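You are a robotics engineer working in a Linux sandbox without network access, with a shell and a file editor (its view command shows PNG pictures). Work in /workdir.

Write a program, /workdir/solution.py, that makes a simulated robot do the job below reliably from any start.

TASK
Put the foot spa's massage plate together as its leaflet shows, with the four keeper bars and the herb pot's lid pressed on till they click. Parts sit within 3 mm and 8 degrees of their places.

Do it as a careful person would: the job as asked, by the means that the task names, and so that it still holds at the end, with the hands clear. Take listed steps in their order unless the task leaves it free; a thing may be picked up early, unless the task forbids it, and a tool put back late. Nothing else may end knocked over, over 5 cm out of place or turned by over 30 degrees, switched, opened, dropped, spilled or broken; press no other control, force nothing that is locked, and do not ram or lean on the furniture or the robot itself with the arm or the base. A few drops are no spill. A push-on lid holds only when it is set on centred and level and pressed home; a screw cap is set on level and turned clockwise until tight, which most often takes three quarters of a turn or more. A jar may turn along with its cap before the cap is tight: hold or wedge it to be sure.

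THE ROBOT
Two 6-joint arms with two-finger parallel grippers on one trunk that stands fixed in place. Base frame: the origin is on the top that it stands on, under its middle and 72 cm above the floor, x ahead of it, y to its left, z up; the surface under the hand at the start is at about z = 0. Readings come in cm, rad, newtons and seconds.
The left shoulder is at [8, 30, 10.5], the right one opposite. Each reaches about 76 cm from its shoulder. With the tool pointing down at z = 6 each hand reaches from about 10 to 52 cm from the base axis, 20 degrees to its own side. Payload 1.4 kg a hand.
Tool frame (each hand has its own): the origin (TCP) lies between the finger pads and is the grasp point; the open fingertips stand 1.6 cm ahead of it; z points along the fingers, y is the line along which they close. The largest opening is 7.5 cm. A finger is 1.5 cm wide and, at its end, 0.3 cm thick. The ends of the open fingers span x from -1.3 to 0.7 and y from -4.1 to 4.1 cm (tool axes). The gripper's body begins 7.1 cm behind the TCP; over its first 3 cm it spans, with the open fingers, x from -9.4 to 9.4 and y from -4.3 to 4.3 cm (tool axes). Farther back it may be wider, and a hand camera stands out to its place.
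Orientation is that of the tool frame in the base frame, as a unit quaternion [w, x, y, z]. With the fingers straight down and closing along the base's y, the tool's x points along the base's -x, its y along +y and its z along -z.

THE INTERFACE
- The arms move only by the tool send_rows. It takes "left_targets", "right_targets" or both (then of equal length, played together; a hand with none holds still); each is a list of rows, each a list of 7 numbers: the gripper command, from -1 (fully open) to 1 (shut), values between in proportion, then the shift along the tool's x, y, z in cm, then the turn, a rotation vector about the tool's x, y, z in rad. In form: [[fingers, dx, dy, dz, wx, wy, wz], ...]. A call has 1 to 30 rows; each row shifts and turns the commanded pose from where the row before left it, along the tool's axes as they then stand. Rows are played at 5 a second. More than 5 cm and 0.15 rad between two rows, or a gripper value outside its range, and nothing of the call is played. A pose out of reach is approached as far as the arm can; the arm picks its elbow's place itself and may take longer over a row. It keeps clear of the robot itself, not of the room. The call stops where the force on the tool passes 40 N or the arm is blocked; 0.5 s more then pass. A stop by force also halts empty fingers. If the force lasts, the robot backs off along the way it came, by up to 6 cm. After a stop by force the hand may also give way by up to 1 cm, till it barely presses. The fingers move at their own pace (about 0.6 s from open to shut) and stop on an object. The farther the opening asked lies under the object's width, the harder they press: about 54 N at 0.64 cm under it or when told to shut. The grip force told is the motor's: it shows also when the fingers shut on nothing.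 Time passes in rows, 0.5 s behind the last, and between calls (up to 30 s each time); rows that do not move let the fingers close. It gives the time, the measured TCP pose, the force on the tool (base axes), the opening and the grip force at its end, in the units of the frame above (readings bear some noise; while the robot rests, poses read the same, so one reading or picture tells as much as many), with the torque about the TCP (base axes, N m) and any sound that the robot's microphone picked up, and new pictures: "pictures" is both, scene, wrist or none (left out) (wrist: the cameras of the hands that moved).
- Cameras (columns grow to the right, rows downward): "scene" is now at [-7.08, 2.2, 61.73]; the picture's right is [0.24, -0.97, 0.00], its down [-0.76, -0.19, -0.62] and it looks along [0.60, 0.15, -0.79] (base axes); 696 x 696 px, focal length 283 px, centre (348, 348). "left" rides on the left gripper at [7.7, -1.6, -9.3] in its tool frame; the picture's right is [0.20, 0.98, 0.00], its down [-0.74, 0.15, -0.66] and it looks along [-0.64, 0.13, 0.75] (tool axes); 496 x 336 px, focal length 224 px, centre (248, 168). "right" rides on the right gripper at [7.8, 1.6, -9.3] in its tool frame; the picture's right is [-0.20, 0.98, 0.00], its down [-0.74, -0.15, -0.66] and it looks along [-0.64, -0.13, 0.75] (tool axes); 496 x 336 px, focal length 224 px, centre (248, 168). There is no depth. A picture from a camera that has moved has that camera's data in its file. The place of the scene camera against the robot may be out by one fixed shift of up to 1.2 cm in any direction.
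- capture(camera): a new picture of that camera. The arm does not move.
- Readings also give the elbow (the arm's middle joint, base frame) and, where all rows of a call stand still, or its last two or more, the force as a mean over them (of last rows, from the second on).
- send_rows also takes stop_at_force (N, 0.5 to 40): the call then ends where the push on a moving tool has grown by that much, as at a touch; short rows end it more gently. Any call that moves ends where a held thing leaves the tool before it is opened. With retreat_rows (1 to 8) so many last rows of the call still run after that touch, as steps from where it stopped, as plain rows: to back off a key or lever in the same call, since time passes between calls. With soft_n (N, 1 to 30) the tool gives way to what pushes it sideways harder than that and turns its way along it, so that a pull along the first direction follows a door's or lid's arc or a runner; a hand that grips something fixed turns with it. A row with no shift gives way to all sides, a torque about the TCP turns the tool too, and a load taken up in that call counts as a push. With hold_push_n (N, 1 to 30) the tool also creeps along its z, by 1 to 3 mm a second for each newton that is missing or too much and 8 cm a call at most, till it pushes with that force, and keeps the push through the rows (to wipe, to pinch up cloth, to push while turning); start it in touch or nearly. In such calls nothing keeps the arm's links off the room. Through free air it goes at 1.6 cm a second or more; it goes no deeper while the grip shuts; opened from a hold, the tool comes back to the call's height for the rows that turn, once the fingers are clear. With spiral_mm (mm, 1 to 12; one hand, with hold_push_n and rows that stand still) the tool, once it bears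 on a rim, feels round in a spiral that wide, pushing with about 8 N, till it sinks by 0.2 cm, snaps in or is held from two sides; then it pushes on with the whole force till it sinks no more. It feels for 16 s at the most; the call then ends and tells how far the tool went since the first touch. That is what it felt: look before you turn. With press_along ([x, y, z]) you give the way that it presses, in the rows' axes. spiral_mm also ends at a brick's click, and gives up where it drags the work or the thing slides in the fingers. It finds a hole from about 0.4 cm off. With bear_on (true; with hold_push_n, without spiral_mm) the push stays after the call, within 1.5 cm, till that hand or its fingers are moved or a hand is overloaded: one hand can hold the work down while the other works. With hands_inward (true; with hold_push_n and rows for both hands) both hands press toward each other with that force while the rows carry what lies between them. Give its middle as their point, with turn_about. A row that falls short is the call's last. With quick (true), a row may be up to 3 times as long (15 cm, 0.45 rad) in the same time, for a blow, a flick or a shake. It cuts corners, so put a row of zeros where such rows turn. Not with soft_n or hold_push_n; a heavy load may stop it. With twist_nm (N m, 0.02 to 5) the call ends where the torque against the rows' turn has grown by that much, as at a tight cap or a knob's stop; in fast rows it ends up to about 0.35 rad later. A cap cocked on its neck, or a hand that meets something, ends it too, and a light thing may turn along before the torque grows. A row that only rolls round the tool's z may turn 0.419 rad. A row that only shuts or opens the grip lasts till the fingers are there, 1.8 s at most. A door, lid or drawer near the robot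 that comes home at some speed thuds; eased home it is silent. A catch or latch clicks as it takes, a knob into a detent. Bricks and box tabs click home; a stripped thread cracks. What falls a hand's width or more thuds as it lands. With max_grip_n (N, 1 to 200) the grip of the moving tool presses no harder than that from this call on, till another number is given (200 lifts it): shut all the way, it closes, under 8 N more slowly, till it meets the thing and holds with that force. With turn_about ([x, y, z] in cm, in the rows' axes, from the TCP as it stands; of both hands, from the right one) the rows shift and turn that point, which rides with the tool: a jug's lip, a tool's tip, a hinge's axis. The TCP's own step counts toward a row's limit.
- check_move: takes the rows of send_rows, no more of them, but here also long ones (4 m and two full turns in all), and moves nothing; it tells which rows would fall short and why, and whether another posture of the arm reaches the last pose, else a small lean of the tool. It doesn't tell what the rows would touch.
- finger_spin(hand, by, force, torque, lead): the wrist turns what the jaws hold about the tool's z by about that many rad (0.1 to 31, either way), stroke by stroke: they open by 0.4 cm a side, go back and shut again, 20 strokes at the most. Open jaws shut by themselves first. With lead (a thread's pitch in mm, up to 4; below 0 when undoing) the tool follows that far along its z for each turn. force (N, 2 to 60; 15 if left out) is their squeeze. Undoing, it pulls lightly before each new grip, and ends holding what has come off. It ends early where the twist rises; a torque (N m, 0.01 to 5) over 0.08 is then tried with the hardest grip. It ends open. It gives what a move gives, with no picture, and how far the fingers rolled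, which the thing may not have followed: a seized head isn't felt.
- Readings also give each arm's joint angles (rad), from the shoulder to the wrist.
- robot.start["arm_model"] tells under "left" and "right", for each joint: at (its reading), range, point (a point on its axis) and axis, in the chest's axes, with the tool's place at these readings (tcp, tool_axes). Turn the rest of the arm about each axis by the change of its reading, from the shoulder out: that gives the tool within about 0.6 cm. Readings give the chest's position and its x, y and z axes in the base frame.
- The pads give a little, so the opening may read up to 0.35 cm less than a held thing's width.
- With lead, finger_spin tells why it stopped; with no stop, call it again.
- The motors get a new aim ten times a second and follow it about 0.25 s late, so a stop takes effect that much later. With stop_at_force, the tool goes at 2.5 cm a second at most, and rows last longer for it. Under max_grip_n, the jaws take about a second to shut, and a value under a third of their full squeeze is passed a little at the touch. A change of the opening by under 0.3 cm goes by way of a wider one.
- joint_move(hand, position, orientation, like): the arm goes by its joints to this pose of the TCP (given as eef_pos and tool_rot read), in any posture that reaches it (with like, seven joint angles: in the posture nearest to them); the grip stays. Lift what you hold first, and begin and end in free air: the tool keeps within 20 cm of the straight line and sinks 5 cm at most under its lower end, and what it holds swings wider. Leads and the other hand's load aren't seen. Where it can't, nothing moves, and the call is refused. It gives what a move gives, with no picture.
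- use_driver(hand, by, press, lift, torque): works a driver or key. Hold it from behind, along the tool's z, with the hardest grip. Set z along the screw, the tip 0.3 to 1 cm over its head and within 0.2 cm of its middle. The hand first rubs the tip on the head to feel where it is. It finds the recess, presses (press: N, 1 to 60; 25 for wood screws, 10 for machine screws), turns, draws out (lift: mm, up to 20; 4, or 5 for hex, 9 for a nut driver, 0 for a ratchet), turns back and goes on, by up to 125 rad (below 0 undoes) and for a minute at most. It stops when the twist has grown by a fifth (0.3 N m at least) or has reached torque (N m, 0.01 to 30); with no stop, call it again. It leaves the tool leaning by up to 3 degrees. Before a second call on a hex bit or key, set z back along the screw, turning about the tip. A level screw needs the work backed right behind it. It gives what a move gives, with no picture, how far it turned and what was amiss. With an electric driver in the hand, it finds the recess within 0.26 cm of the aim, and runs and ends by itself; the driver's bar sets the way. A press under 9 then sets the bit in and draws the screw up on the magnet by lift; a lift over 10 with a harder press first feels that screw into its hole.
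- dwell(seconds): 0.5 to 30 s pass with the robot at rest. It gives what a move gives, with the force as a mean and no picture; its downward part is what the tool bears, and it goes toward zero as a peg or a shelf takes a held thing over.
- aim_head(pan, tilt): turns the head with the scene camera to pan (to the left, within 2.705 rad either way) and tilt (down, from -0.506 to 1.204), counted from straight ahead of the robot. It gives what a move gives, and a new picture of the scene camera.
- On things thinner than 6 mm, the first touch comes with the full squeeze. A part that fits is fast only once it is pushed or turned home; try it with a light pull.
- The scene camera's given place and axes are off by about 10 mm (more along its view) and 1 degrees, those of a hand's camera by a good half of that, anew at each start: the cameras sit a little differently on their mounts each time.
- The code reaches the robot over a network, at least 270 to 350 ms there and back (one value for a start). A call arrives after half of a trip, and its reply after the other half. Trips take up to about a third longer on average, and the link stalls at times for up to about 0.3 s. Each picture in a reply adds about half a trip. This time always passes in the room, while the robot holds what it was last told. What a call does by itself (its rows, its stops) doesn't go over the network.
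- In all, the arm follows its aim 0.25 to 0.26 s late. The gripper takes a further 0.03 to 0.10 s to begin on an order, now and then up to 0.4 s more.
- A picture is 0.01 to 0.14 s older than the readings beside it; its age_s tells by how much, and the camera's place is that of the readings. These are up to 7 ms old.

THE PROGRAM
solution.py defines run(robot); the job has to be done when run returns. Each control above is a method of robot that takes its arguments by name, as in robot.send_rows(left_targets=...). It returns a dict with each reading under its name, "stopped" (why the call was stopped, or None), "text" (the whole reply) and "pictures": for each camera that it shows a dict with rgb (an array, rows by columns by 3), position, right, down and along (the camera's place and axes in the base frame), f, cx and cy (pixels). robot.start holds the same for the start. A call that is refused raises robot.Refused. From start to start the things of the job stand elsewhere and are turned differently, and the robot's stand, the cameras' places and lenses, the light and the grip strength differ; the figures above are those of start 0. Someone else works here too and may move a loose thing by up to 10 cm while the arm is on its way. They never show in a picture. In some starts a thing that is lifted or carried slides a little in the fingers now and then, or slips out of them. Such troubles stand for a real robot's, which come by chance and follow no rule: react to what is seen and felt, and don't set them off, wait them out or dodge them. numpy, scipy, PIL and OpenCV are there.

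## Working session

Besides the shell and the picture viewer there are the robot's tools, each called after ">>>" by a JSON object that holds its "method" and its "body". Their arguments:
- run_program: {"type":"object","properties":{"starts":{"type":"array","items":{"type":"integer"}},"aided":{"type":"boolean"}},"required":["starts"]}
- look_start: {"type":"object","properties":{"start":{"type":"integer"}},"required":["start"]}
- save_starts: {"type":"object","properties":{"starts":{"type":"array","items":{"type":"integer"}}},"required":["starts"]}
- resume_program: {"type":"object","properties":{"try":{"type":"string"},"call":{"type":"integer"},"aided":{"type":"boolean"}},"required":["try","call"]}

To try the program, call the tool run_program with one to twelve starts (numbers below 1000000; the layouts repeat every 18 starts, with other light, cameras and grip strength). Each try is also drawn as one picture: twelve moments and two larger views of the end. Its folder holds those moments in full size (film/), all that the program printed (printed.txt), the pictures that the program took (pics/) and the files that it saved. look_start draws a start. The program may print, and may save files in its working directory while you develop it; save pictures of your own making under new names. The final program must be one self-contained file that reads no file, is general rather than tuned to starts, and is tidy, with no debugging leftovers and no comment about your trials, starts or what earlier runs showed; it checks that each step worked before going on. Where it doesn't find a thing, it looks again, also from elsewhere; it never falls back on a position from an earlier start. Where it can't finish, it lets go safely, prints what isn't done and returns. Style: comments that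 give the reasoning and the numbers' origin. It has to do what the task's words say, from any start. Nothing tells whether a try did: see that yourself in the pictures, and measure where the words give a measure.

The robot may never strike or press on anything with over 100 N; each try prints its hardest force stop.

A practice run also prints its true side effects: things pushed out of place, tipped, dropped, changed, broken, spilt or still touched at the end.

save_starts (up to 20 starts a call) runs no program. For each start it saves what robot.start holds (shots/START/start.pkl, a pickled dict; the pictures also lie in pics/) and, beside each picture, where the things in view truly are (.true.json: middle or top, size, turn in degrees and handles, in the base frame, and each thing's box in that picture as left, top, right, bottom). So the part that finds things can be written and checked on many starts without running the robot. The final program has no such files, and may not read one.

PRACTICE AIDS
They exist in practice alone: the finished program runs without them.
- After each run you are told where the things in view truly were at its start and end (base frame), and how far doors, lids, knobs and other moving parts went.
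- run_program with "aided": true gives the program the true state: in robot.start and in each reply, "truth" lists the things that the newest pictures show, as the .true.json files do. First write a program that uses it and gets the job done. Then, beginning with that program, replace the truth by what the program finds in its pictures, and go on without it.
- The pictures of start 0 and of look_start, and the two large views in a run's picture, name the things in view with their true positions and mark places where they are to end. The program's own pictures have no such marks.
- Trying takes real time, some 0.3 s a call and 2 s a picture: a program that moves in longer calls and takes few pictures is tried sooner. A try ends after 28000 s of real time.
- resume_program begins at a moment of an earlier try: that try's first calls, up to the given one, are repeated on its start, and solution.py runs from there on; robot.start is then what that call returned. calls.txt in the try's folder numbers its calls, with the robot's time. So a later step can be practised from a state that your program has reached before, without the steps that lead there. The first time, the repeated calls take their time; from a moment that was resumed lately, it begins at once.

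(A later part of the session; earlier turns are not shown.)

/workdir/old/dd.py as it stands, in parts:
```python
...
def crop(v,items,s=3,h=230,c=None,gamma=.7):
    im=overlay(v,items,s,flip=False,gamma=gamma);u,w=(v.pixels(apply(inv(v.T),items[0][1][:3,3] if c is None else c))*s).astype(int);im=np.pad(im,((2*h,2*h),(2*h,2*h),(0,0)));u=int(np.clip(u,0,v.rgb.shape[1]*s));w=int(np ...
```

>>> {"method": "run_program", "body": {"starts": [211,212,213,214,215,216], "aided": false}}

```text
start 211: the program ran to its end; ended at 849 s after 357 calls; force stops 0; side effects: none; picture: runs/025_start211/film.png
truly, at the start (base frame, cm): ribbed brown roller middle [51.4, 3.5, 2.6], turned -90.0 degrees; ribbed brown roller middle [39.4, -41.5, 2.6], turned -90.0 degrees; knobbed orange roller middle [51.4, -41.5, 2.6], turned -90.0 degrees; knobbed orange roller middle [39.4, 3.5, 2.6], turned -90.0 degrees; fluted teal roller middle [45.4, 3.5, 2.6], turned -90.0 degrees; fluted teal roller middle [45.4, -41.5, 2.6], turned -90.0 degrees; pumice disc middle [20.6, -12.7, 2.4], turned -81.0 degrees; herb pot middle [16.9, -21.1, 1.4], turned 115.0 degrees; keeper bar middle [21.2, -34.2, 1.4], turned -111.0 degrees; keeper bar middle [18.4, 2.3, 1.1], turned 37.0 degrees; keeper bar middle [35.0, -42.5, 1.5], turned 177.0 degrees; keeper bar middle [22.9, -27.1, 1.5], turned 82.0 degrees; herb pot lid middle [27.4, 10.7, 1.4], turned 96.0 degrees; yellow t-shirt middle [34.6, 25.4, 3.0]; massage plate middle [45.3, -19.0, 2.8], turned -90.0 degrees; massage work board middle [38.5, -19.0, 1.4], turned -90.0 degrees
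truly, at the end (base frame, cm): ribbed brown roller middle [40.4, -11.0, 3.3], turned -90.0 degrees; ribbed brown roller middle [40.4, -26.9, 3.3], turned 90.0 degrees; knobbed orange roller middle [45.3, -27.0, 3.3], turned 90.0 degrees; knobbed orange roller middle [45.3, -11.0, 3.3], turned -89.0 degrees; fluted teal roller middle [50.3, -11.0, 3.3], turned -90.0 degrees; fluted teal roller middle [50.3, -27.1, 3.3], turned -89.0 degrees; pumice disc middle [41.4, -19.1, 3.2], turned -5.0 degrees; herb pot middle [49.4, -19.0, 2.9], turned 60.0 degrees; keeper bar middle [45.3, -7.5, 4.5], turned -90.0 degrees; keeper bar middle [45.3, -30.5, 4.5], turned -90.0 degrees; keeper bar middle [45.3, -14.5, 4.5], turned -90.0 degrees; keeper bar middle [45.3, -23.5, 4.5], turned 90.0 degrees; herb pot lid middle [49.4, -19.0, 4.6], turned -1.0 degrees; green t-shirt middle [33.9, -61.0, 2.6]; yellow t-shirt middle [34.6, 25.4, 3.0]; massage work board middle [38.5, -19.0, 1.4], turned -90.0 degrees
truly, parts that move: flat batteries drawer slides from 0 (shut) to 90 (open) mm: 0 at the start, 0 to 0 on the way, 0 at the end
done: all parts are in place; the bars and the lid clicked

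start 212: the program ran to its end; ended at 1282 s after 541 calls; force stops 0; side effects: none; picture: runs/025_start212/film.png
truly, at the start (base frame, cm): ribbed brown roller middle [51.4, 23.5, 2.6], turned -90.0 degrees; ribbed brown roller middle [39.4, -21.5, 2.6], turned -90.0 degrees; knobbed orange roller middle [51.4, -21.5, 2.6], turned -90.0 degrees; knobbed orange roller middle [39.4, 23.5, 2.6], turned -90.0 degrees; fluted teal roller middle [45.4, 23.5, 2.6], turned -90.0 degrees; fluted teal roller middle [45.4, -21.5, 2.6], turned -90.0 degrees; pumice disc middle [16.0, -13.5, 1.7], turned -106.0 degrees; herb pot middle [25.0, -6.7, 2.3], turned -79.0 degrees; keeper bar middle [31.5, -18.5, 1.5], turned 3.0 degrees; keeper bar middle [27.6, 22.3, 1.5], turned 171.0 degrees; keeper bar middle [25.5, -18.5, 1.5], turned -3.0 degrees; keeper bar middle [18.4, 21.1, 0.6], turned -168.0 degrees; herb pot lid middle [8.2, -8.8, 0.8], turned 108.0 degrees; green t-shirt middle [33.9, -41.0, 2.6]; yellow t-shirt middle [34.6, 45.4, 3.0]; folded child's t-shirt middle [59.0, -44.0, 3.1], turned -89.0 degrees
truly, at the end (base frame, cm): ribbed brown roller middle [40.4, 9.0, 3.3], turned -90.0 degrees; ribbed brown roller middle [40.4, -7.0, 3.3], turned -89.0 degrees; knobbed orange roller middle [45.4, -7.1, 3.3], turned 90.0 degrees; knobbed orange roller middle [45.4, 9.0, 3.3], turned -90.0 degrees; fluted teal roller middle [50.4, 9.0, 3.3], turned -90.0 degrees; fluted teal roller middle [50.4, -7.1, 3.3], turned 91.0 degrees; pumice disc middle [41.3, 1.0, 3.2], turned -114.0 degrees; herb pot middle [49.4, 1.0, 2.9], turned -46.0 degrees; keeper bar middle [45.4, -3.5, 4.5], turned -90.0 degrees; keeper bar middle [45.4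, 12.5, 4.5], turned -90.0 degrees; keeper bar middle [45.4, -10.5, 4.5], turned -90.0 degrees; keeper bar middle [45.4, 5.5, 4.5], turned 90.0 degrees; herb pot lid middle [49.4, 1.0, 4.6], turned -59.0 degrees; green t-shirt middle [33.9, -41.0, 2.6]; yellow t-shirt middle [34.6, 45.4, 3.0]; folded child's t-shirt middle [59.0, -44.0, 3.1], turned -89.0 degrees
trouble: the keeper bar is not where it was seen
trouble: the keeper bar is not where it was seen
trouble: the keeper bar is not where it was seen
trouble: no keeper bar was found
the keeper bar did not go in; lifting it for another try
the keeper bar did not go in; lifting it for another try
the keeper bar did not go in; lifting it for another try
done: all parts are in place; the bars and the lid clicked

start 213: the program ran to its end; ended at 784 s after 332 calls; force stops 0; side effects: none; picture: runs/025_start213/film.png
truly, at the start (base frame, cm): ribbed brown roller middle [51.4, 13.5, 2.6], turned -90.0 degrees; ribbed brown roller middle [39.4, -31.5, 2.6], turned -90.0 degrees; knobbed orange roller middle [51.4, -31.5, 2.6], turned -90.0 degrees; knobbed orange roller middle [39.4, 13.5, 2.6], turned -90.0 degrees; fluted teal roller middle [45.4, 13.5, 2.6], turned -90.0 degrees; fluted teal roller middle [45.4, -31.5, 2.6], turned -90.0 degrees; pumice disc middle [30.1, 5.4, 2.6], turned 12.0 degrees; herb pot middle [28.1, -19.7, 2.3], turned -157.0 degrees; keeper bar middle [29.9, -30.9, 1.5], turned 134.0 degrees; keeper bar middle [18.8, -13.1, 1.2], turned 92.0 degrees; keeper bar middle [14.2, -28.6, 0.6], turned 6.0 degrees; keeper bar middle [13.1, -3.0, 0.6], turned 163.0 degrees; herb pot lid middle [24.7, 11.6, 1.7], turned 103.0 degrees; yellow t-shirt middle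 [34.6, 35.4, 3.0]; massage plate middle [45.3, -9.0, 2.8], turned -90.0 degrees; massage work board middle [38.5, -9.0, 1.4], turned -90.0 degrees
truly, at the end (base frame, cm): ribbed brown roller middle [40.3, -1.0, 3.3], turned 90.0 degrees; ribbed brown roller middle [40.3, -16.9, 3.3], turned -90.0 degrees; knobbed orange roller middle [45.4, -17.0, 3.3], turned -90.0 degrees; knobbed orange roller middle [45.3, -0.9, 3.3], turned -90.0 degrees; fluted teal roller middle [50.4, -0.9, 3.3], turned -90.0 degrees; fluted teal roller middle [50.3, -16.9, 3.3], turned 90.0 degrees; pumice disc middle [41.3, -8.9, 3.2], turned 48.0 degrees; herb pot middle [49.3, -8.9, 2.9], turned -157.0 degrees; keeper bar middle [45.3, -4.5, 4.5], turned 90.0 degrees; keeper bar middle [45.3, -20.5, 4.5], turned 90.0 degrees; keeper bar middle [45.3, 2.5, 4.5], turned -90.0 degrees; keeper bar middle [45.3, -13.5, 4.5], turned 90.0 degrees; herb pot lid middle [49.3, -8.9, 4.6], turned 59.0 degrees; green t-shirt middle [33.9, -51.0, 2.6]; yellow t-shirt middle [34.6, 35.4, 3.0]
done: all parts are in place; the bars and the lid clicked

start 214: the program ran to its end; ended at 763 s after 315 calls; force stops 0; side effects: none; picture: runs/025_start214/film.png
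truly, at the start (base frame, cm): ribbed brown roller middle [51.4, 3.5, 2.6], turned -90.0 degrees; ribbed brown roller middle [39.4, -41.5, 2.6], turned -90.0 degrees; knobbed orange roller middle [51.4, -41.5, 2.6], turned -90.0 degrees; knobbed orange roller middle [39.4, 3.5, 2.6], turned -90.0 degrees; fluted teal roller middle [45.4, 3.5, 2.6], turned -90.0 degrees; fluted teal roller middle [45.4, -41.5, 2.6], turned -90.0 degrees; pumice disc middle [22.7, -14.0, 2.6], turned -1.0 degrees; herb pot middle [16.8, -20.6, 1.4], turned 147.0 degrees; keeper bar middle [13.7, -43.4, 0.6], turned 143.0 degrees; keeper bar middle [31.5, 0.5, 1.5], turned -2.0 degrees; keeper bar middle [27.9, -42.6, 1.5], turned 169.0 degrees; keeper bar middle [21.4, 0.4, 1.4], turned -30.0 degrees; herb pot lid middle [30.1, -24.1, 1.7], turned -117.0 degrees; yellow t-shirt middle [34.6, 25.4, 3.0]; green t-shirt middle [33.9, -61.0, 2.6]; massage work board middle [38.5, -19.0, 1.4], turned -90.0 degrees
truly, at the end (base frame, cm): ribbed brown roller middle [40.4, -10.9, 3.3], turned -90.0 degrees; ribbed brown roller middle [40.4, -26.9, 3.3], turned 90.0 degrees; knobbed orange roller middle [45.4, -26.9, 3.3], turned 90.0 degrees; knobbed orange roller middle [45.3, -10.9, 3.3], turned -90.0 degrees; fluted teal roller middle [50.3, -11.0, 3.3], turned -90.0 degrees; fluted teal roller middle [50.4, -27.0, 3.3], turned -90.0 degrees; pumice disc middle [41.4, -19.0, 3.2], turned -176.0 degrees; herb pot middle [49.4, -19.0, 2.9], turned 88.0 degrees; keeper bar middle [45.3, -7.5, 4.5], turned -90.0 degrees; keeper bar middle [45.3, -14.5, 4.5], turned -90.0 degrees; keeper bar middle [45.3, -30.5, 4.5], turned -90.0 degrees; keeper bar middle [45.3, -23.5, 4.5], turned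 -90.0 degrees; herb pot lid middle [49.4, -19.0, 4.6], turned -105.0 degrees; green t-shirt middle [33.9, -61.0, 2.6]; yellow t-shirt middle [34.6, 25.4, 3.0]; massage work board middle [38.5, -19.0, 1.4], turned -90.0 degrees
truly, parts that move: flat batteries drawer slides from 0 (shut) to 90 (open) mm: 0 at the start, 0 to 0 on the way, 0 at the end
done: all parts are in place; the bars and the lid clicked

start 215: the program ran to its end; ended at 760 s after 321 calls; force stops 0; side effects: none; picture: runs/025_start215/film.png
truly, at the start (base frame, cm): ribbed brown roller middle [51.4, 23.5, 2.6], turned -90.0 degrees; ribbed brown roller middle [39.4, -21.5, 2.6], turned -90.0 degrees; knobbed orange roller middle [51.4, -21.5, 2.6], turned -90.0 degrees; knobbed orange roller middle [39.4, 23.5, 2.6], turned -90.0 degrees; fluted teal roller middle [45.4, 23.5, 2.6], turned -90.0 degrees; fluted teal roller middle [45.4, -21.5, 2.6], turned -90.0 degrees; pumice disc middle [23.1, 1.5, 2.6], turned 27.0 degrees; herb pot middle [32.7, 1.1, 2.3], turned -56.0 degrees; keeper bar middle [18.4, -18.8, 1.1], turned 145.0 degrees; keeper bar middle [31.5, 20.5, 1.5], turned -2.0 degrees; keeper bar middle [16.6, -5.5, 1.1], turned -102.0 degrees; keeper bar middle [10.7, 7.7, 0.6], turned -169.0 degrees; herb pot lid middle [32.4, -17.4, 1.7], turned -121.0 degrees; green t-shirt middle [33.9, -41.0, 2.6]; yellow t-shirt middle [34.6, 45.4, 3.0]; folded child's t-shirt middle [59.0, -44.0, 3.1], turned -89.0 degrees
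truly, at the end (base frame, cm): ribbed brown roller middle [40.4, 9.0, 3.3], turned 89.0 degrees; ribbed brown roller middle [40.4, -7.0, 3.3], turned -90.0 degrees; knobbed orange roller middle [45.4, -7.0, 3.3], turned 90.0 degrees; knobbed orange roller middle [45.4, 9.0, 3.3], turned -91.0 degrees; fluted teal roller middle [50.4, 9.0, 3.3], turned -90.0 degrees; fluted teal roller middle [50.4, -7.1, 3.3], turned -90.0 degrees; pumice disc middle [41.4, 1.0, 3.2], turned 43.0 degrees; herb pot middle [49.4, 1.0, 2.9], turned -71.0 degrees; keeper bar middle [45.3, -3.5, 4.5], turned -90.0 degrees; keeper bar middle [45.3, 12.5, 4.5], turned 90.0 degrees; keeper bar middle [45.3, 5.5, 4.5], turned -90.0 degrees; keeper bar middle [45.3, -10.5, 4.5], turned 90.0 degrees; herb pot lid middle [49.4, 1.0, 4.6], turned -92.0 degrees; yellow t-shirt middle [34.6, 45.4, 3.0]; green t-shirt middle [33.9, -41.0, 2.6]
done: all parts are in place; the bars and the lid clicked

start 216: the program ran to its end; ended at 933 s after 389 calls; force stops 0; side effects: none; picture: runs/025_start216/film.png
truly, at the start (base frame, cm): ribbed brown roller middle [51.4, 33.5, 2.6], turned -90.0 degrees; ribbed brown roller middle [39.4, -11.5, 2.6], turned -90.0 degrees; knobbed orange roller middle [51.4, -11.5, 2.6], turned -90.0 degrees; knobbed orange roller middle [39.4, 33.5, 2.6], turned -90.0 degrees; fluted teal roller middle [45.4, 33.5, 2.6], turned -90.0 degrees; fluted teal roller middle [45.4, -11.5, 2.6], turned -90.0 degrees; pumice disc middle [66.7, 36.8, 1.7], turned 164.0 degrees; herb pot middle [30.5, -12.8, 2.3], turned -177.0 degrees; keeper bar middle [10.2, 6.8, 0.6], turned -171.0 degrees; keeper bar middle [23.9, 40.4, 1.3], turned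 78.0 degrees; keeper bar middle [17.1, -13.1, 1.1], turned -60.0 degrees; keeper bar middle [16.0, 27.6, 0.6], turned -29.0 degrees; herb pot lid middle [25.3, 32.3, 1.7], turned 133.0 degrees; green t-shirt middle [33.9, -31.0, 2.6]; folded child's t-shirt middle [59.0, -34.0, 3.1], turned -89.0 degrees; massage work board middle [38.5, 11.0, 1.4], turned -90.0 degrees
truly, at the end (base frame, cm): ribbed brown roller middle [40.4, 19.0, 3.3], turned -90.0 degrees; ribbed brown roller middle [40.4, 3.0, 3.3], turned -91.0 degrees; knobbed orange roller middle [45.4, 3.0, 3.3], turned -90.0 degrees; knobbed orange roller middle [45.4, 18.9, 3.3], turned 90.0 degrees; fluted teal roller middle [50.4, 19.0, 3.3], turned -90.0 degrees; fluted teal roller middle [50.4, 2.9, 3.3], turned -90.0 degrees; pumice disc middle [41.3, 11.0, 3.2], turned 59.0 degrees; herb pot middle [49.3, 10.9, 2.9], turned -144.0 degrees; keeper bar middle [45.3, 15.5, 4.5], turned -90.0 degrees; keeper bar middle [45.3, 22.5, 4.5], turned 90.0 degrees; keeper bar middle [45.3, -0.5, 4.5], turned -90.0 degrees; keeper bar middle [45.3, 6.5, 4.5], turned -90.0 degrees; herb pot lid middle [49.3, 10.9, 4.6], turned 90.0 degrees; yellow t-shirt middle [34.6, 55.4, 3.0]; green t-shirt middle [33.9, -31.0, 2.6]
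truly, parts that move: flat batteries drawer slides from 0 (shut) to 90 (open) mm: 0 at the start, 0 to 0 on the way, 0 at the end
done: all parts are in place; the bars and the lid clicked
```

View /workdir/runs/025_start212/film.png

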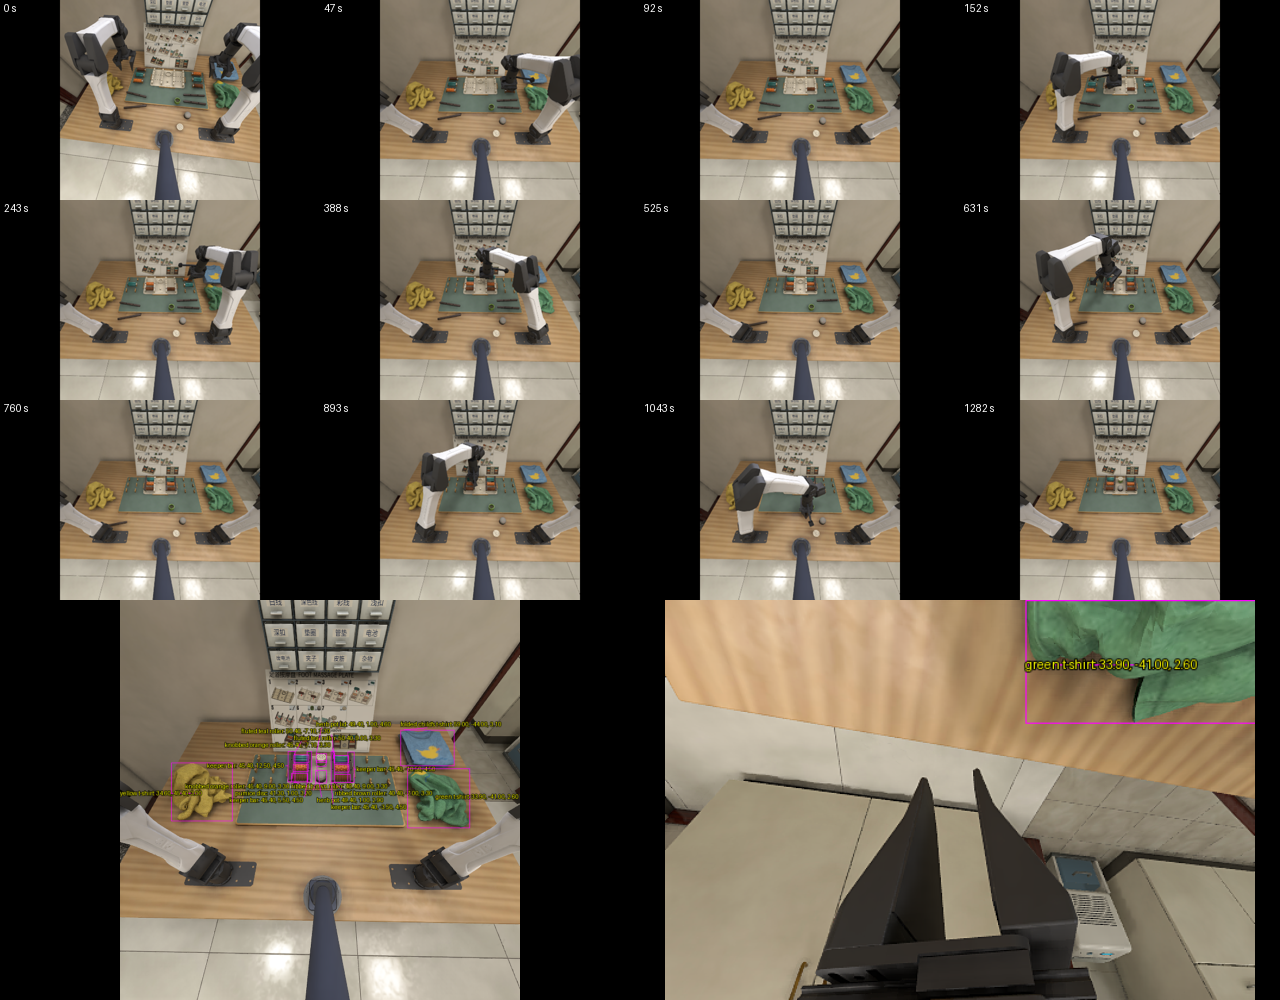

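```bash
cd /workdir; ls runs/025_start212 | head; cat runs/025_start212/printed.txt | tail -20; wc -l runs/025_start212/calls.txt; head -5 runs/025_start212/calls.txt | cut -c1-300; for d in runs/024_* runs/025_*; do echo $d $(grep -ci click $d/calls.txt) $(grep -ci thud $d/calls.txt) $(grep -ci "left the\|leaves\|slip" $d/calls.txt); done
```

```text
calls.txt
film
film.png
pics
printed.txt
solution.py
trouble: the keeper bar is not where it was seen
trouble: the keeper bar is not where it was seen
trouble: the keeper bar is not where it was seen
trouble: no keeper bar was found
the keeper bar did not go in; lifting it for another try
the keeper bar did not go in; lifting it for another try
the keeper bar did not go in; lifting it for another try
done: all parts are in place; the bars and the lid clicked
541 runs/025_start212/calls.txt
1 4.9 s send_rows
2 6.3 s aim_head
3 7.4 s capture
4 13.0 s check_move
5 19.9 s send_rows
runs/024_start205 0 0 0
runs/024_start206 0 0 0
runs/024_start207 0 0 0
runs/024_start208 0 0 0
runs/024_start209 0 0 0
runs/024_start210 0 0 0
runs/025_start211 0 0 0
runs/025_start212 0 0 0
runs/025_start213 0 0 0
runs/025_start214 0 0 0
runs/025_start215 0 0 0
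runs/025_start216 0 0 0
```

>>> {"method": "run_program", "body": {"starts": [217,218,219,220,221,222], "aided": false}}

```text
start 217: the program ran to its end; ended at 821 s after 348 calls; force stops 0; side effects: none; picture: runs/026_start217/film.png
truly, at the start (base frame, cm): ribbed brown roller middle [51.4, 13.5, 2.6], turned -90.0 degrees; ribbed brown roller middle [39.4, -31.5, 2.6], turned -90.0 degrees; knobbed orange roller middle [51.4, -31.5, 2.6], turned -90.0 degrees; knobbed orange roller middle [39.4, 13.5, 2.6], turned -90.0 degrees; fluted teal roller middle [45.4, 13.5, 2.6], turned -90.0 degrees; fluted teal roller middle [45.4, -31.5, 2.6], turned -90.0 degrees; pumice disc middle [12.0, 16.1, 1.7], turned -127.0 degrees; herb pot middle [16.0, -13.4, 1.4], turned 81.0 degrees; keeper bar middle [32.6, -19.7, 1.5], turned 7.0 degrees; keeper bar middle [23.5, -8.7, 1.5], turned 161.0 degrees; keeper bar middle [14.9, -25.5, 0.6], turned 11.0 degrees; keeper bar middle [27.5, 8.2, 1.5], turned -141.0 degrees; herb pot lid middle [10.4, -0.7, 0.8], turned -143.0 degrees; yellow t-shirt middle [34.6, 35.4, 3.0]; massage plate middle [45.3, -9.0, 2.8], turned -90.0 degrees; massage work board middle [38.5, -9.0, 1.4], turned -90.0 degrees
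truly, at the end (base frame, cm): ribbed brown roller middle [40.3, -1.0, 3.3], turned -90.0 degrees; ribbed brown roller middle [40.3, -17.0, 3.3], turned -89.0 degrees; knobbed orange roller middle [45.4, -17.0, 3.3], turned -90.0 degrees; knobbed orange roller middle [45.4, -0.9, 3.3], turned -90.0 degrees; fluted teal roller middle [50.4, -0.9, 3.3], turned -90.0 degrees; fluted teal roller middle [50.4, -16.9, 3.3], turned 90.0 degrees; pumice disc middle [41.4, -9.0, 3.2], turned -174.0 degrees; herb pot middle [49.4, -8.9, 2.9], turned 21.0 degrees; keeper bar middle [45.3, -20.5, 4.5], turned -90.0 degrees; keeper bar middle [45.3, -13.5, 4.5], turned 90.0 degrees; keeper bar middle [45.3, 2.5, 4.5], turned -90.0 degrees; keeper bar middle [45.3, -4.5, 4.5], turned 90.0 degrees; herb pot lid middle [49.4, -8.9, 4.6], turned 150.0 degrees; green t-shirt middle [33.9, -51.0, 2.6]; yellow t-shirt middle [34.6, 35.4, 3.0]
trouble: the keeper bar is not where it was seen
done: all parts are in place; the bars and the lid clicked

start 218: the program ran to its end; ended at 842 s after 356 calls; force stops 0; side effects: none; picture: runs/026_start218/film.png
truly, at the start (base frame, cm): ribbed brown roller middle [51.4, 8.5, 2.6], turned -90.0 degrees; ribbed brown roller middle [39.4, -36.5, 2.6], turned -90.0 degrees; knobbed orange roller middle [51.4, -36.5, 2.6], turned -90.0 degrees; knobbed orange roller middle [39.4, 8.5, 2.6], turned -90.0 degrees; fluted teal roller middle [45.4, 8.5, 2.6], turned -90.0 degrees; fluted teal roller middle [45.4, -36.5, 2.6], turned -90.0 degrees; pumice disc middle [19.7, -10.7, 2.2], turned -98.0 degrees; herb pot middle [31.3, 2.0, 2.3], turned 117.0 degrees; keeper bar middle [31.7, -26.8, 1.5], turned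 -13.0 degrees; keeper bar middle [14.1, -7.7, 0.6], turned -178.0 degrees; keeper bar middle [25.5, 5.5, 1.5], turned 2.0 degrees; herb pot lid middle [15.8, -19.5, 0.8], turned 70.0 degrees; yellow t-shirt middle [34.6, 30.4, 3.0]; massage plate middle [45.3, -14.0, 2.8], turned -90.0 degrees; massage work board middle [38.5, -14.0, 1.4], turned -90.0 degrees; green t-shirt middle [33.9, -56.0, 2.6]
truly, at the end (base frame, cm): ribbed brown roller middle [40.5, -6.0, 3.3], turned -90.0 degrees; ribbed brown roller middle [40.5, -22.0, 3.3], turned -90.0 degrees; knobbed orange roller middle [45.5, -22.0, 3.3], turned 90.0 degrees; knobbed orange roller middle [45.4, -6.0, 3.3], turned -90.0 degrees; fluted teal roller middle [50.5, -6.0, 3.3], turned -90.0 degrees; fluted teal roller middle [50.5, -22.1, 3.3], turned 90.0 degrees; pumice disc middle [41.4, -14.1, 3.2], turned -160.0 degrees; herb pot middle [49.5, -14.1, 2.9], turned -135.0 degrees; keeper bar middle [45.4, -9.5, 4.5], turned -90.0 degrees; keeper bar middle [45.4, -25.5, 4.5], turned 90.0 degrees; keeper bar middle [45.4, -18.5, 4.5], turned 90.0 degrees; keeper bar middle [45.4, -2.5, 4.5], turned -90.0 degrees; herb pot lid middle [49.5, -14.1, 4.6], turned -121.0 degrees; green t-shirt middle [33.9, -56.0, 2.6]; yellow t-shirt middle [34.6, 30.4, 3.0]
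the keeper bar did not go in; lifting it for another try
done: all parts are in place; the bars and the lid clicked

start 219: the program ran to its end; ended at 1184 s after 478 calls; force stops 0; side effects: none; picture: runs/026_start219/film.png
truly, at the start (base frame, cm): ribbed brown roller middle [51.4, 18.5, 2.6], turned -90.0 degrees; ribbed brown roller middle [39.4, -26.5, 2.6], turned -90.0 degrees; knobbed orange roller middle [51.4, -26.5, 2.6], turned -90.0 degrees; knobbed orange roller middle [39.4, 18.5, 2.6], turned -90.0 degrees; fluted teal roller middle [45.4, 18.5, 2.6], turned -90.0 degrees; fluted teal roller middle [45.4, -26.5, 2.6], turned -90.0 degrees; pumice disc middle [31.2, 10.9, 2.6], turned 73.0 degrees; herb pot middle [32.0, -23.0, 2.3], turned 165.0 degrees; keeper bar middle [23.4, -0.7, 1.5], turned 55.0 degrees; keeper bar middle [11.1, 5.2, 0.6], turned -172.0 degrees; keeper bar middle [16.2, -22.2, 1.1], turned 93.0 degrees; keeper bar middle [25.5, 15.5, 1.5], turned 2.0 degrees; herb pot lid middle [12.1, -10.4, 0.8], turned -9.0 degrees; yellow t-shirt middle [34.6, 40.4, 3.0]; green t-shirt middle [33.9, -46.0, 2.6]; massage plate middle [45.3, -4.0, 2.8], turned -90.0 degrees
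truly, at the end (base frame, cm): ribbed brown roller middle [40.3, 3.9, 3.3], turned -90.0 degrees; ribbed brown roller middle [40.4, -12.1, 3.3], turned -90.0 degrees; knobbed orange roller middle [45.4, -12.1, 3.3], turned -89.0 degrees; knobbed orange roller middle [45.3, 3.9, 3.3], turned -90.0 degrees; fluted teal roller middle [50.3, 4.0, 3.3], turned -90.0 degrees; fluted teal roller middle [50.4, -12.1, 3.3], turned 90.0 degrees; pumice disc middle [41.3, -4.1, 3.2], turned 97.0 degrees; herb pot middle [49.4, -4.1, 2.9], turned -180.0 degrees; keeper bar middle [45.3, 7.5, 4.5], turned 91.0 degrees; keeper bar middle [45.3, -15.5, 4.5], turned 90.0 degrees; keeper bar middle [45.3, 0.5, 4.5], turned 90.0 degrees; keeper bar middle [45.3, -8.5, 4.5], turned -90.0 degrees; herb pot lid middle [49.4, -4.1, 4.6], turned -178.0 degrees; green t-shirt middle [33.9, -46.0, 2.6]; yellow t-shirt middle [34.6, 40.4, 3.0]; folded child's t-shirt middle [59.0, -49.0, 3.1], turned -89.0 degrees
the keeper bar did not go in; lifting it for another try
trouble: the keeper bar is not where it was seen
trouble: the keeper bar slipped out of the fingers
trouble: the keeper bar is not where it was seen
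done: all parts are in place; the bars and the lid clicked

start 220: the program ran to its end; ended at 786 s after 333 calls; force stops 0; side effects: none; picture: runs/026_start220/film.png
truly, at the start (base frame, cm): ribbed brown roller middle [51.4, 8.5, 2.6], turned -90.0 degrees; ribbed brown roller middle [39.4, -36.5, 2.6], turned -90.0 degrees; knobbed orange roller middle [51.4, -36.5, 2.6], turned -90.0 degrees; knobbed orange roller middle [39.4, 8.5, 2.6], turned -90.0 degrees; fluted teal roller middle [45.4, 8.5, 2.6], turned -90.0 degrees; fluted teal roller middle [45.4, -36.5, 2.6], turned -90.0 degrees; pumice disc middle [24.0, 1.4, 2.6], turned 50.0 degrees; herb pot middle [20.0, -32.1, 1.9], turned 159.0 degrees; keeper bar middle [39.3, -44.2, 0.6], turned 90.0 degrees; keeper bar middle [20.8, -6.7, 1.4], turned 93.0 degrees; keeper bar middle [32.6, -33.5, 1.5], turned 17.0 degrees; keeper bar middle [17.4, -21.8, 1.1], turned -82.0 degrees; herb pot lid middle [14.2, -12.8, 0.8], turned 139.0 degrees; yellow t-shirt middle [34.6, 30.4, 3.0]; massage plate middle [45.3, -14.0, 2.8], turned -90.0 degrees; massage work board middle [38.5, -14.0, 1.4], turned -90.0 degrees
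truly, at the end (base frame, cm): ribbed brown roller middle [40.4, -6.0, 3.3], turned -90.0 degrees; ribbed brown roller middle [40.3, -22.0, 3.3], turned -89.0 degrees; knobbed orange roller middle [45.3, -22.0, 3.3], turned -91.0 degrees; knobbed orange roller middle [45.3, -6.0, 3.3], turned -90.0 degrees; fluted teal roller middle [50.4, -6.0, 3.3], turned -90.0 degrees; fluted teal roller middle [50.4, -22.0, 3.3], turned -90.0 degrees; pumice disc middle [41.3, -14.0, 3.2], turned 84.0 degrees; herb pot middle [49.3, -13.9, 2.9], turned 146.0 degrees; keeper bar middle [45.3, -9.5, 4.5], turned 90.0 degrees; keeper bar middle [45.3, -18.5, 4.5], turned 90.0 degrees; keeper bar middle [45.3, -25.5, 4.5], turned 90.0 degrees; keeper bar middle [45.3, -2.5, 4.5], turned -90.0 degrees; herb pot lid middle [49.3, -13.9, 4.6], turned 76.0 degrees; green t-shirt middle [34.0, -55.8, 2.2]; yellow t-shirt middle [34.6, 30.4, 3.0]
done: all parts are in place; the bars and the lid clicked

start 221: the program ran to its end; ended at 746 s after 310 calls; force stops 0; side effects: none; picture: runs/026_start221/film.png
truly, at the start (base frame, cm): ribbed brown roller middle [46.4, 18.5, 2.6], turned -90.0 degrees; ribbed brown roller middle [34.4, -26.5, 2.6], turned -90.0 degrees; knobbed orange roller middle [46.4, -26.5, 2.6], turned -90.0 degrees; knobbed orange roller middle [34.4, 18.5, 2.6], turned -90.0 degrees; fluted teal roller middle [40.4, 18.5, 2.6], turned -90.0 degrees; fluted teal roller middle [40.4, -26.5, 2.6], turned -90.0 degrees; pumice disc middle [41.2, 26.5, 2.2], turned -90.0 degrees; herb pot middle [10.5, -0.1, 1.4], turned -167.0 degrees; keeper bar middle [11.7, -11.1, 0.6], turned -157.0 degrees; keeper bar middle [26.5,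 15.5, 1.5], turned -2.0 degrees; keeper bar middle [20.5, -23.5, 1.5], turned -3.0 degrees; keeper bar middle [21.2, 6.9, 1.5], turned 178.0 degrees; herb pot lid middle [13.2, 15.1, 0.8], turned 28.0 degrees; yellow t-shirt middle [29.6, 40.4, 3.0]; green t-shirt middle [28.9, -46.0, 2.6]; folded child's t-shirt middle [54.0, -49.0, 3.1], turned -89.0 degrees
truly, at the end (base frame, cm): ribbed brown roller middle [35.4, 4.0, 3.3], turned -90.0 degrees; ribbed brown roller middle [35.4, -12.0, 3.3], turned -90.0 degrees; knobbed orange roller middle [40.3, -12.1, 3.3], turned 90.0 degrees; knobbed orange roller middle [40.4, 4.0, 3.3], turned -90.0 degrees; fluted teal roller middle [45.4, 4.0, 3.3], turned -90.0 degrees; fluted teal roller middle [45.4, -12.1, 3.3], turned -90.0 degrees; pumice disc middle [36.4, -4.1, 3.2], turned 123.0 degrees; herb pot middle [44.4, -4.0, 2.9], turned 82.0 degrees; keeper bar middle [40.3, -8.5, 4.5], turned 90.0 degrees; keeper bar middle [40.3, 0.5, 4.5], turned 90.0 degrees; keeper bar middle [40.3, -15.5, 4.5], turned -91.0 degrees; keeper bar middle [40.3, 7.5, 4.5], turned -90.0 degrees; herb pot lid middle [44.4, -4.0, 4.6], turned -165.0 degrees; green t-shirt middle [28.9, -46.0, 2.6]; yellow t-shirt middle [29.6, 40.4, 3.0]; folded child's t-shirt middle [54.0, -49.0, 3.1], turned -89.0 degrees
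done: all parts are in place; the bars and the lid clicked

start 222: the program ran to its end; ended at 2008 s after 819 calls; force stops 0; side effects: none; picture: runs/026_start222/film.png
truly, at the start (base frame, cm): ribbed brown roller middle [51.4, 13.5, 2.6], turned -90.0 degrees; ribbed brown roller middle [39.4, -31.5, 2.6], turned -90.0 degrees; knobbed orange roller middle [51.4, -31.5, 2.6], turned -90.0 degrees; knobbed orange roller middle [39.4, 13.5, 2.6], turned -90.0 degrees; fluted teal roller middle [45.4, 13.5, 2.6], turned -90.0 degrees; fluted teal roller middle [45.4, -31.5, 2.6], turned -90.0 degrees; pumice disc middle [19.8, -11.5, 2.2], turned 31.0 degrees; herb pot middle [30.2, -2.4, 2.3], turned -38.0 degrees; keeper bar middle [32.8, -32.2, 1.5], turned -17.0 degrees; keeper bar middle [53.3, 26.4, 0.6], turned -109.0 degrees; keeper bar middle [20.7, -28.8, 1.2], turned 167.0 degrees; keeper bar middle [29.5, 14.8, 1.5], turned -152.0 degrees; herb pot lid middle [14.6, 0.4, 0.8], turned 106.0 degrees; yellow t-shirt middle [34.6, 35.4, 3.0]; massage plate middle [45.3, -9.0, 2.8], turned -90.0 degrees; massage work board middle [38.5, -9.0, 1.4], turned -90.0 degrees
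truly, at the end (base frame, cm): ribbed brown roller middle [40.5, -1.0, 3.3], turned -90.0 degrees; ribbed brown roller middle [40.5, -17.0, 3.3], turned 90.0 degrees; knobbed orange roller middle [45.5, -17.0, 3.3], turned 90.0 degrees; knobbed orange roller middle [45.5, -1.0, 3.3], turned -90.0 degrees; fluted teal roller middle [50.6, -1.0, 3.3], turned -90.0 degrees; fluted teal roller middle [50.5, -17.1, 3.3], turned -90.0 degrees; pumice disc middle [41.5, -9.1, 3.2], turned -32.0 degrees; herb pot middle [49.5, -9.0, 2.9], turned 83.0 degrees; keeper bar middle [45.5, -13.5, 4.5], turned -90.0 degrees; keeper bar middle [45.5, -4.5, 4.5], turned 90.0 degrees; keeper bar middle [45.5, -20.5, 4.5], turned 90.0 degrees; keeper bar middle [45.5, 2.5, 4.5], turned -90.0 degrees; herb pot lid middle [49.5, -9.0, 4.6], turned 45.0 degrees; green t-shirt middle [33.9, -51.0, 2.5]; yellow t-shirt middle [34.6, 35.4, 3.0]; folded child's t-shirt middle [59.0, -54.0, 3.1], turned -89.0 degrees
trouble: the orange roller slipped out of the fingers
the orange roller did not go in; lifting it for another try
the orange roller did not go in; lifting it for another try
the orange roller did not go in; lifting it for another try
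trouble: no brown roller was found
trouble: the keeper bar slipped out of the fingers
trouble: the keeper bar slipped out of the fingers
the keeper bar did not go in; lifting it for another try
the keeper bar did not go in; lifting it for another try
the keeper bar did not go in; lifting it for another try
the keeper bar did not go in; lifting it for another try
the keeper bar did not go in; lifting it for another try
the keeper bar did not go in; lifting it for another try
done: all parts are in place; the bars and the lid clicked
```

View /workdir/runs/026_start222/film.png

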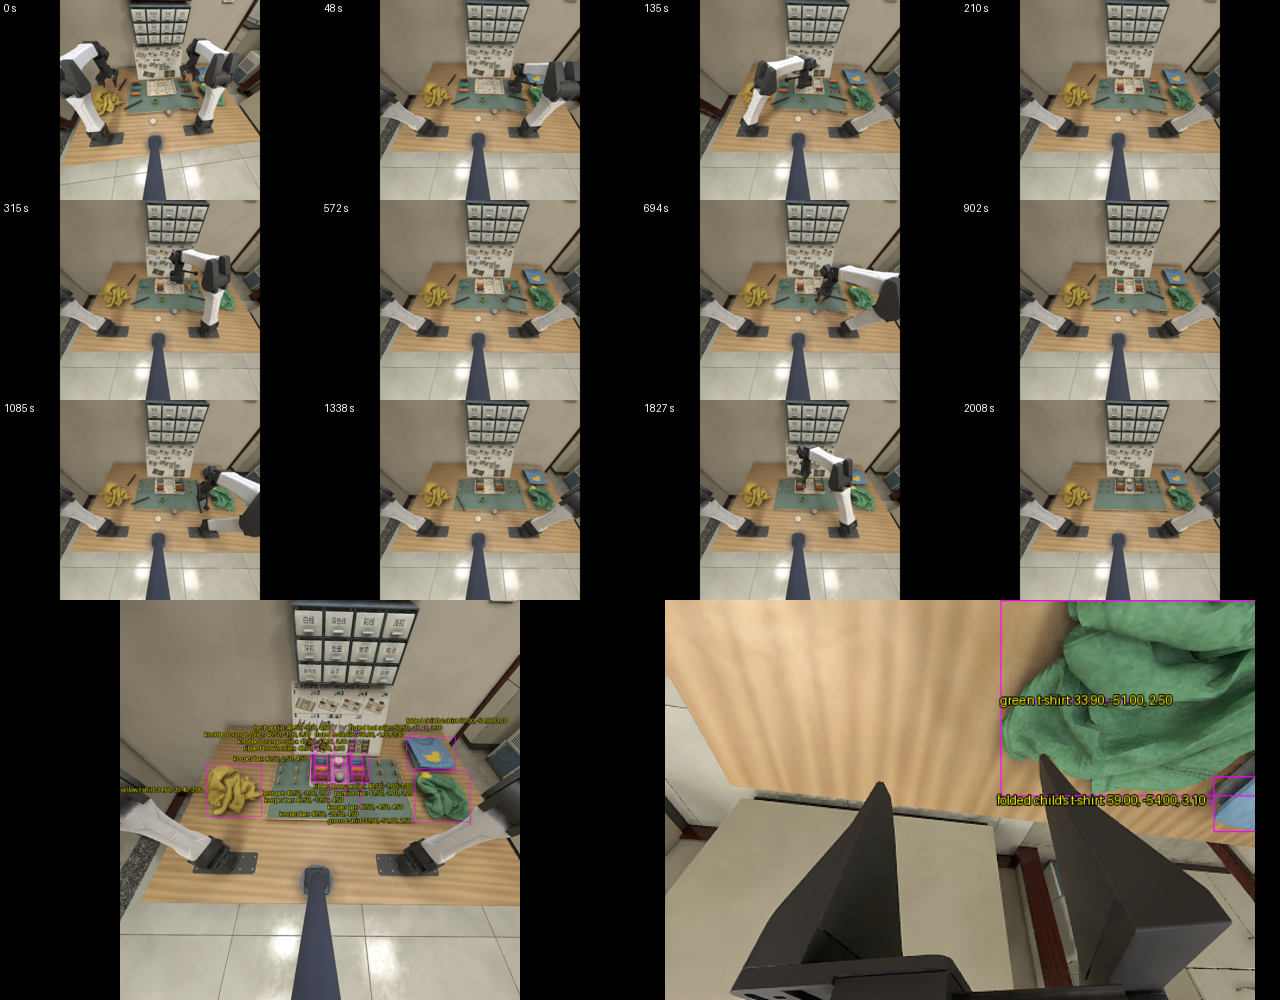

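View /workdir/runs/026_start219/film.png

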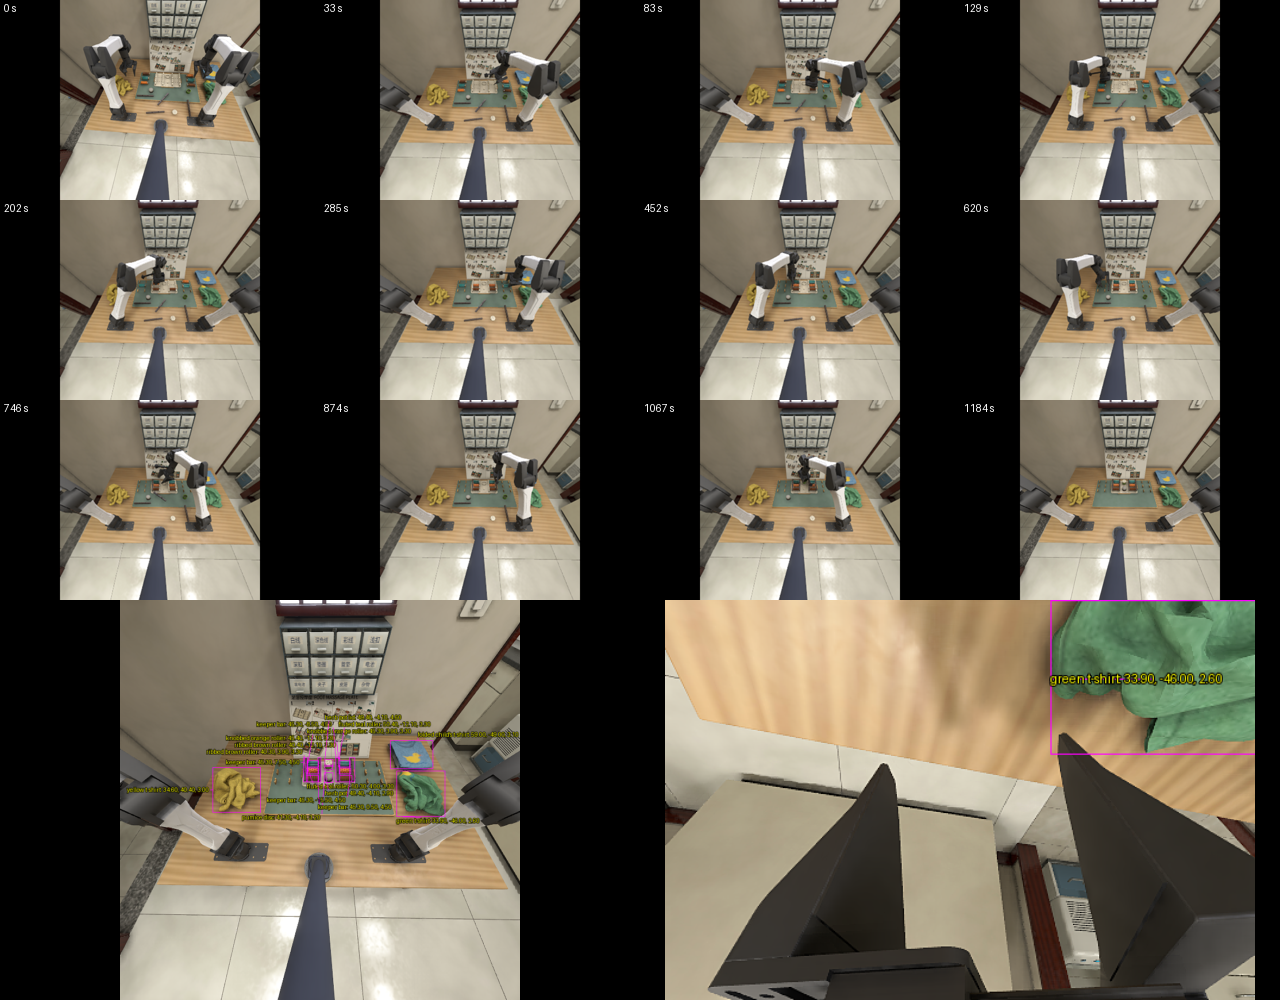

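```bash
cd /workdir; ls runs/026_start222/film; ls runs/026_start222/pics | wc -l; ls runs/026_start222/pics | grep scene | grep png | tr '\n' ' '; grep -n "def run" -A140 solution.py | tail -150
```

```text
00_0s.png
01_48s.png
02_135s.png
03_210s.png
04_315s.png
05_572s.png
06_694s.png
07_902s.png
08_1085s.png
09_1338s.png
10_1827s.png
11_2008s.png
288
000_scene.png 002_scene.png 003_scene.png 130_scene.png 224_scene.png 227_scene.png 271_scene.png 413_scene.png 464_scene.png 2170:def run(robot):
2171-    job = Job(robot)
2172-    for stage in (job.work, job.finish):
2173-        try:
2174-            stage()
2175-        except job.setbacks as trouble:
2176-            print("trouble:", trouble)
2177-    job.report()
```

```bash
cd /workdir; python3 - <<'E'
from PIL import Image, ImageDraw
import glob
fs=sorted(glob.glob('runs/026_start222/film/*.png'))
print(Image.open(fs[0]).size)
sel=[fs[i] for i in (3,4,5,6,7,8,9,11)]
W=Image.open(fs[0]).size[0]
s=W/696
box=tuple(int(v*s) for v in (220,240,560,420))
out=Image.new('RGB',(1360,1440))
for k,f in enumerate(sel):
    im=Image.open(f).convert('RGB').crop(box).resize((680,360),Image.LANCZOS)
    ImageDraw.Draw(im).text((5,5),f.split('/')[-1],fill=(255,255,0))
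    out.paste(im,((k%2)*680,(k//2)*360))
out.save('v/f222.png')
E
```

```text
(640, 400)
```

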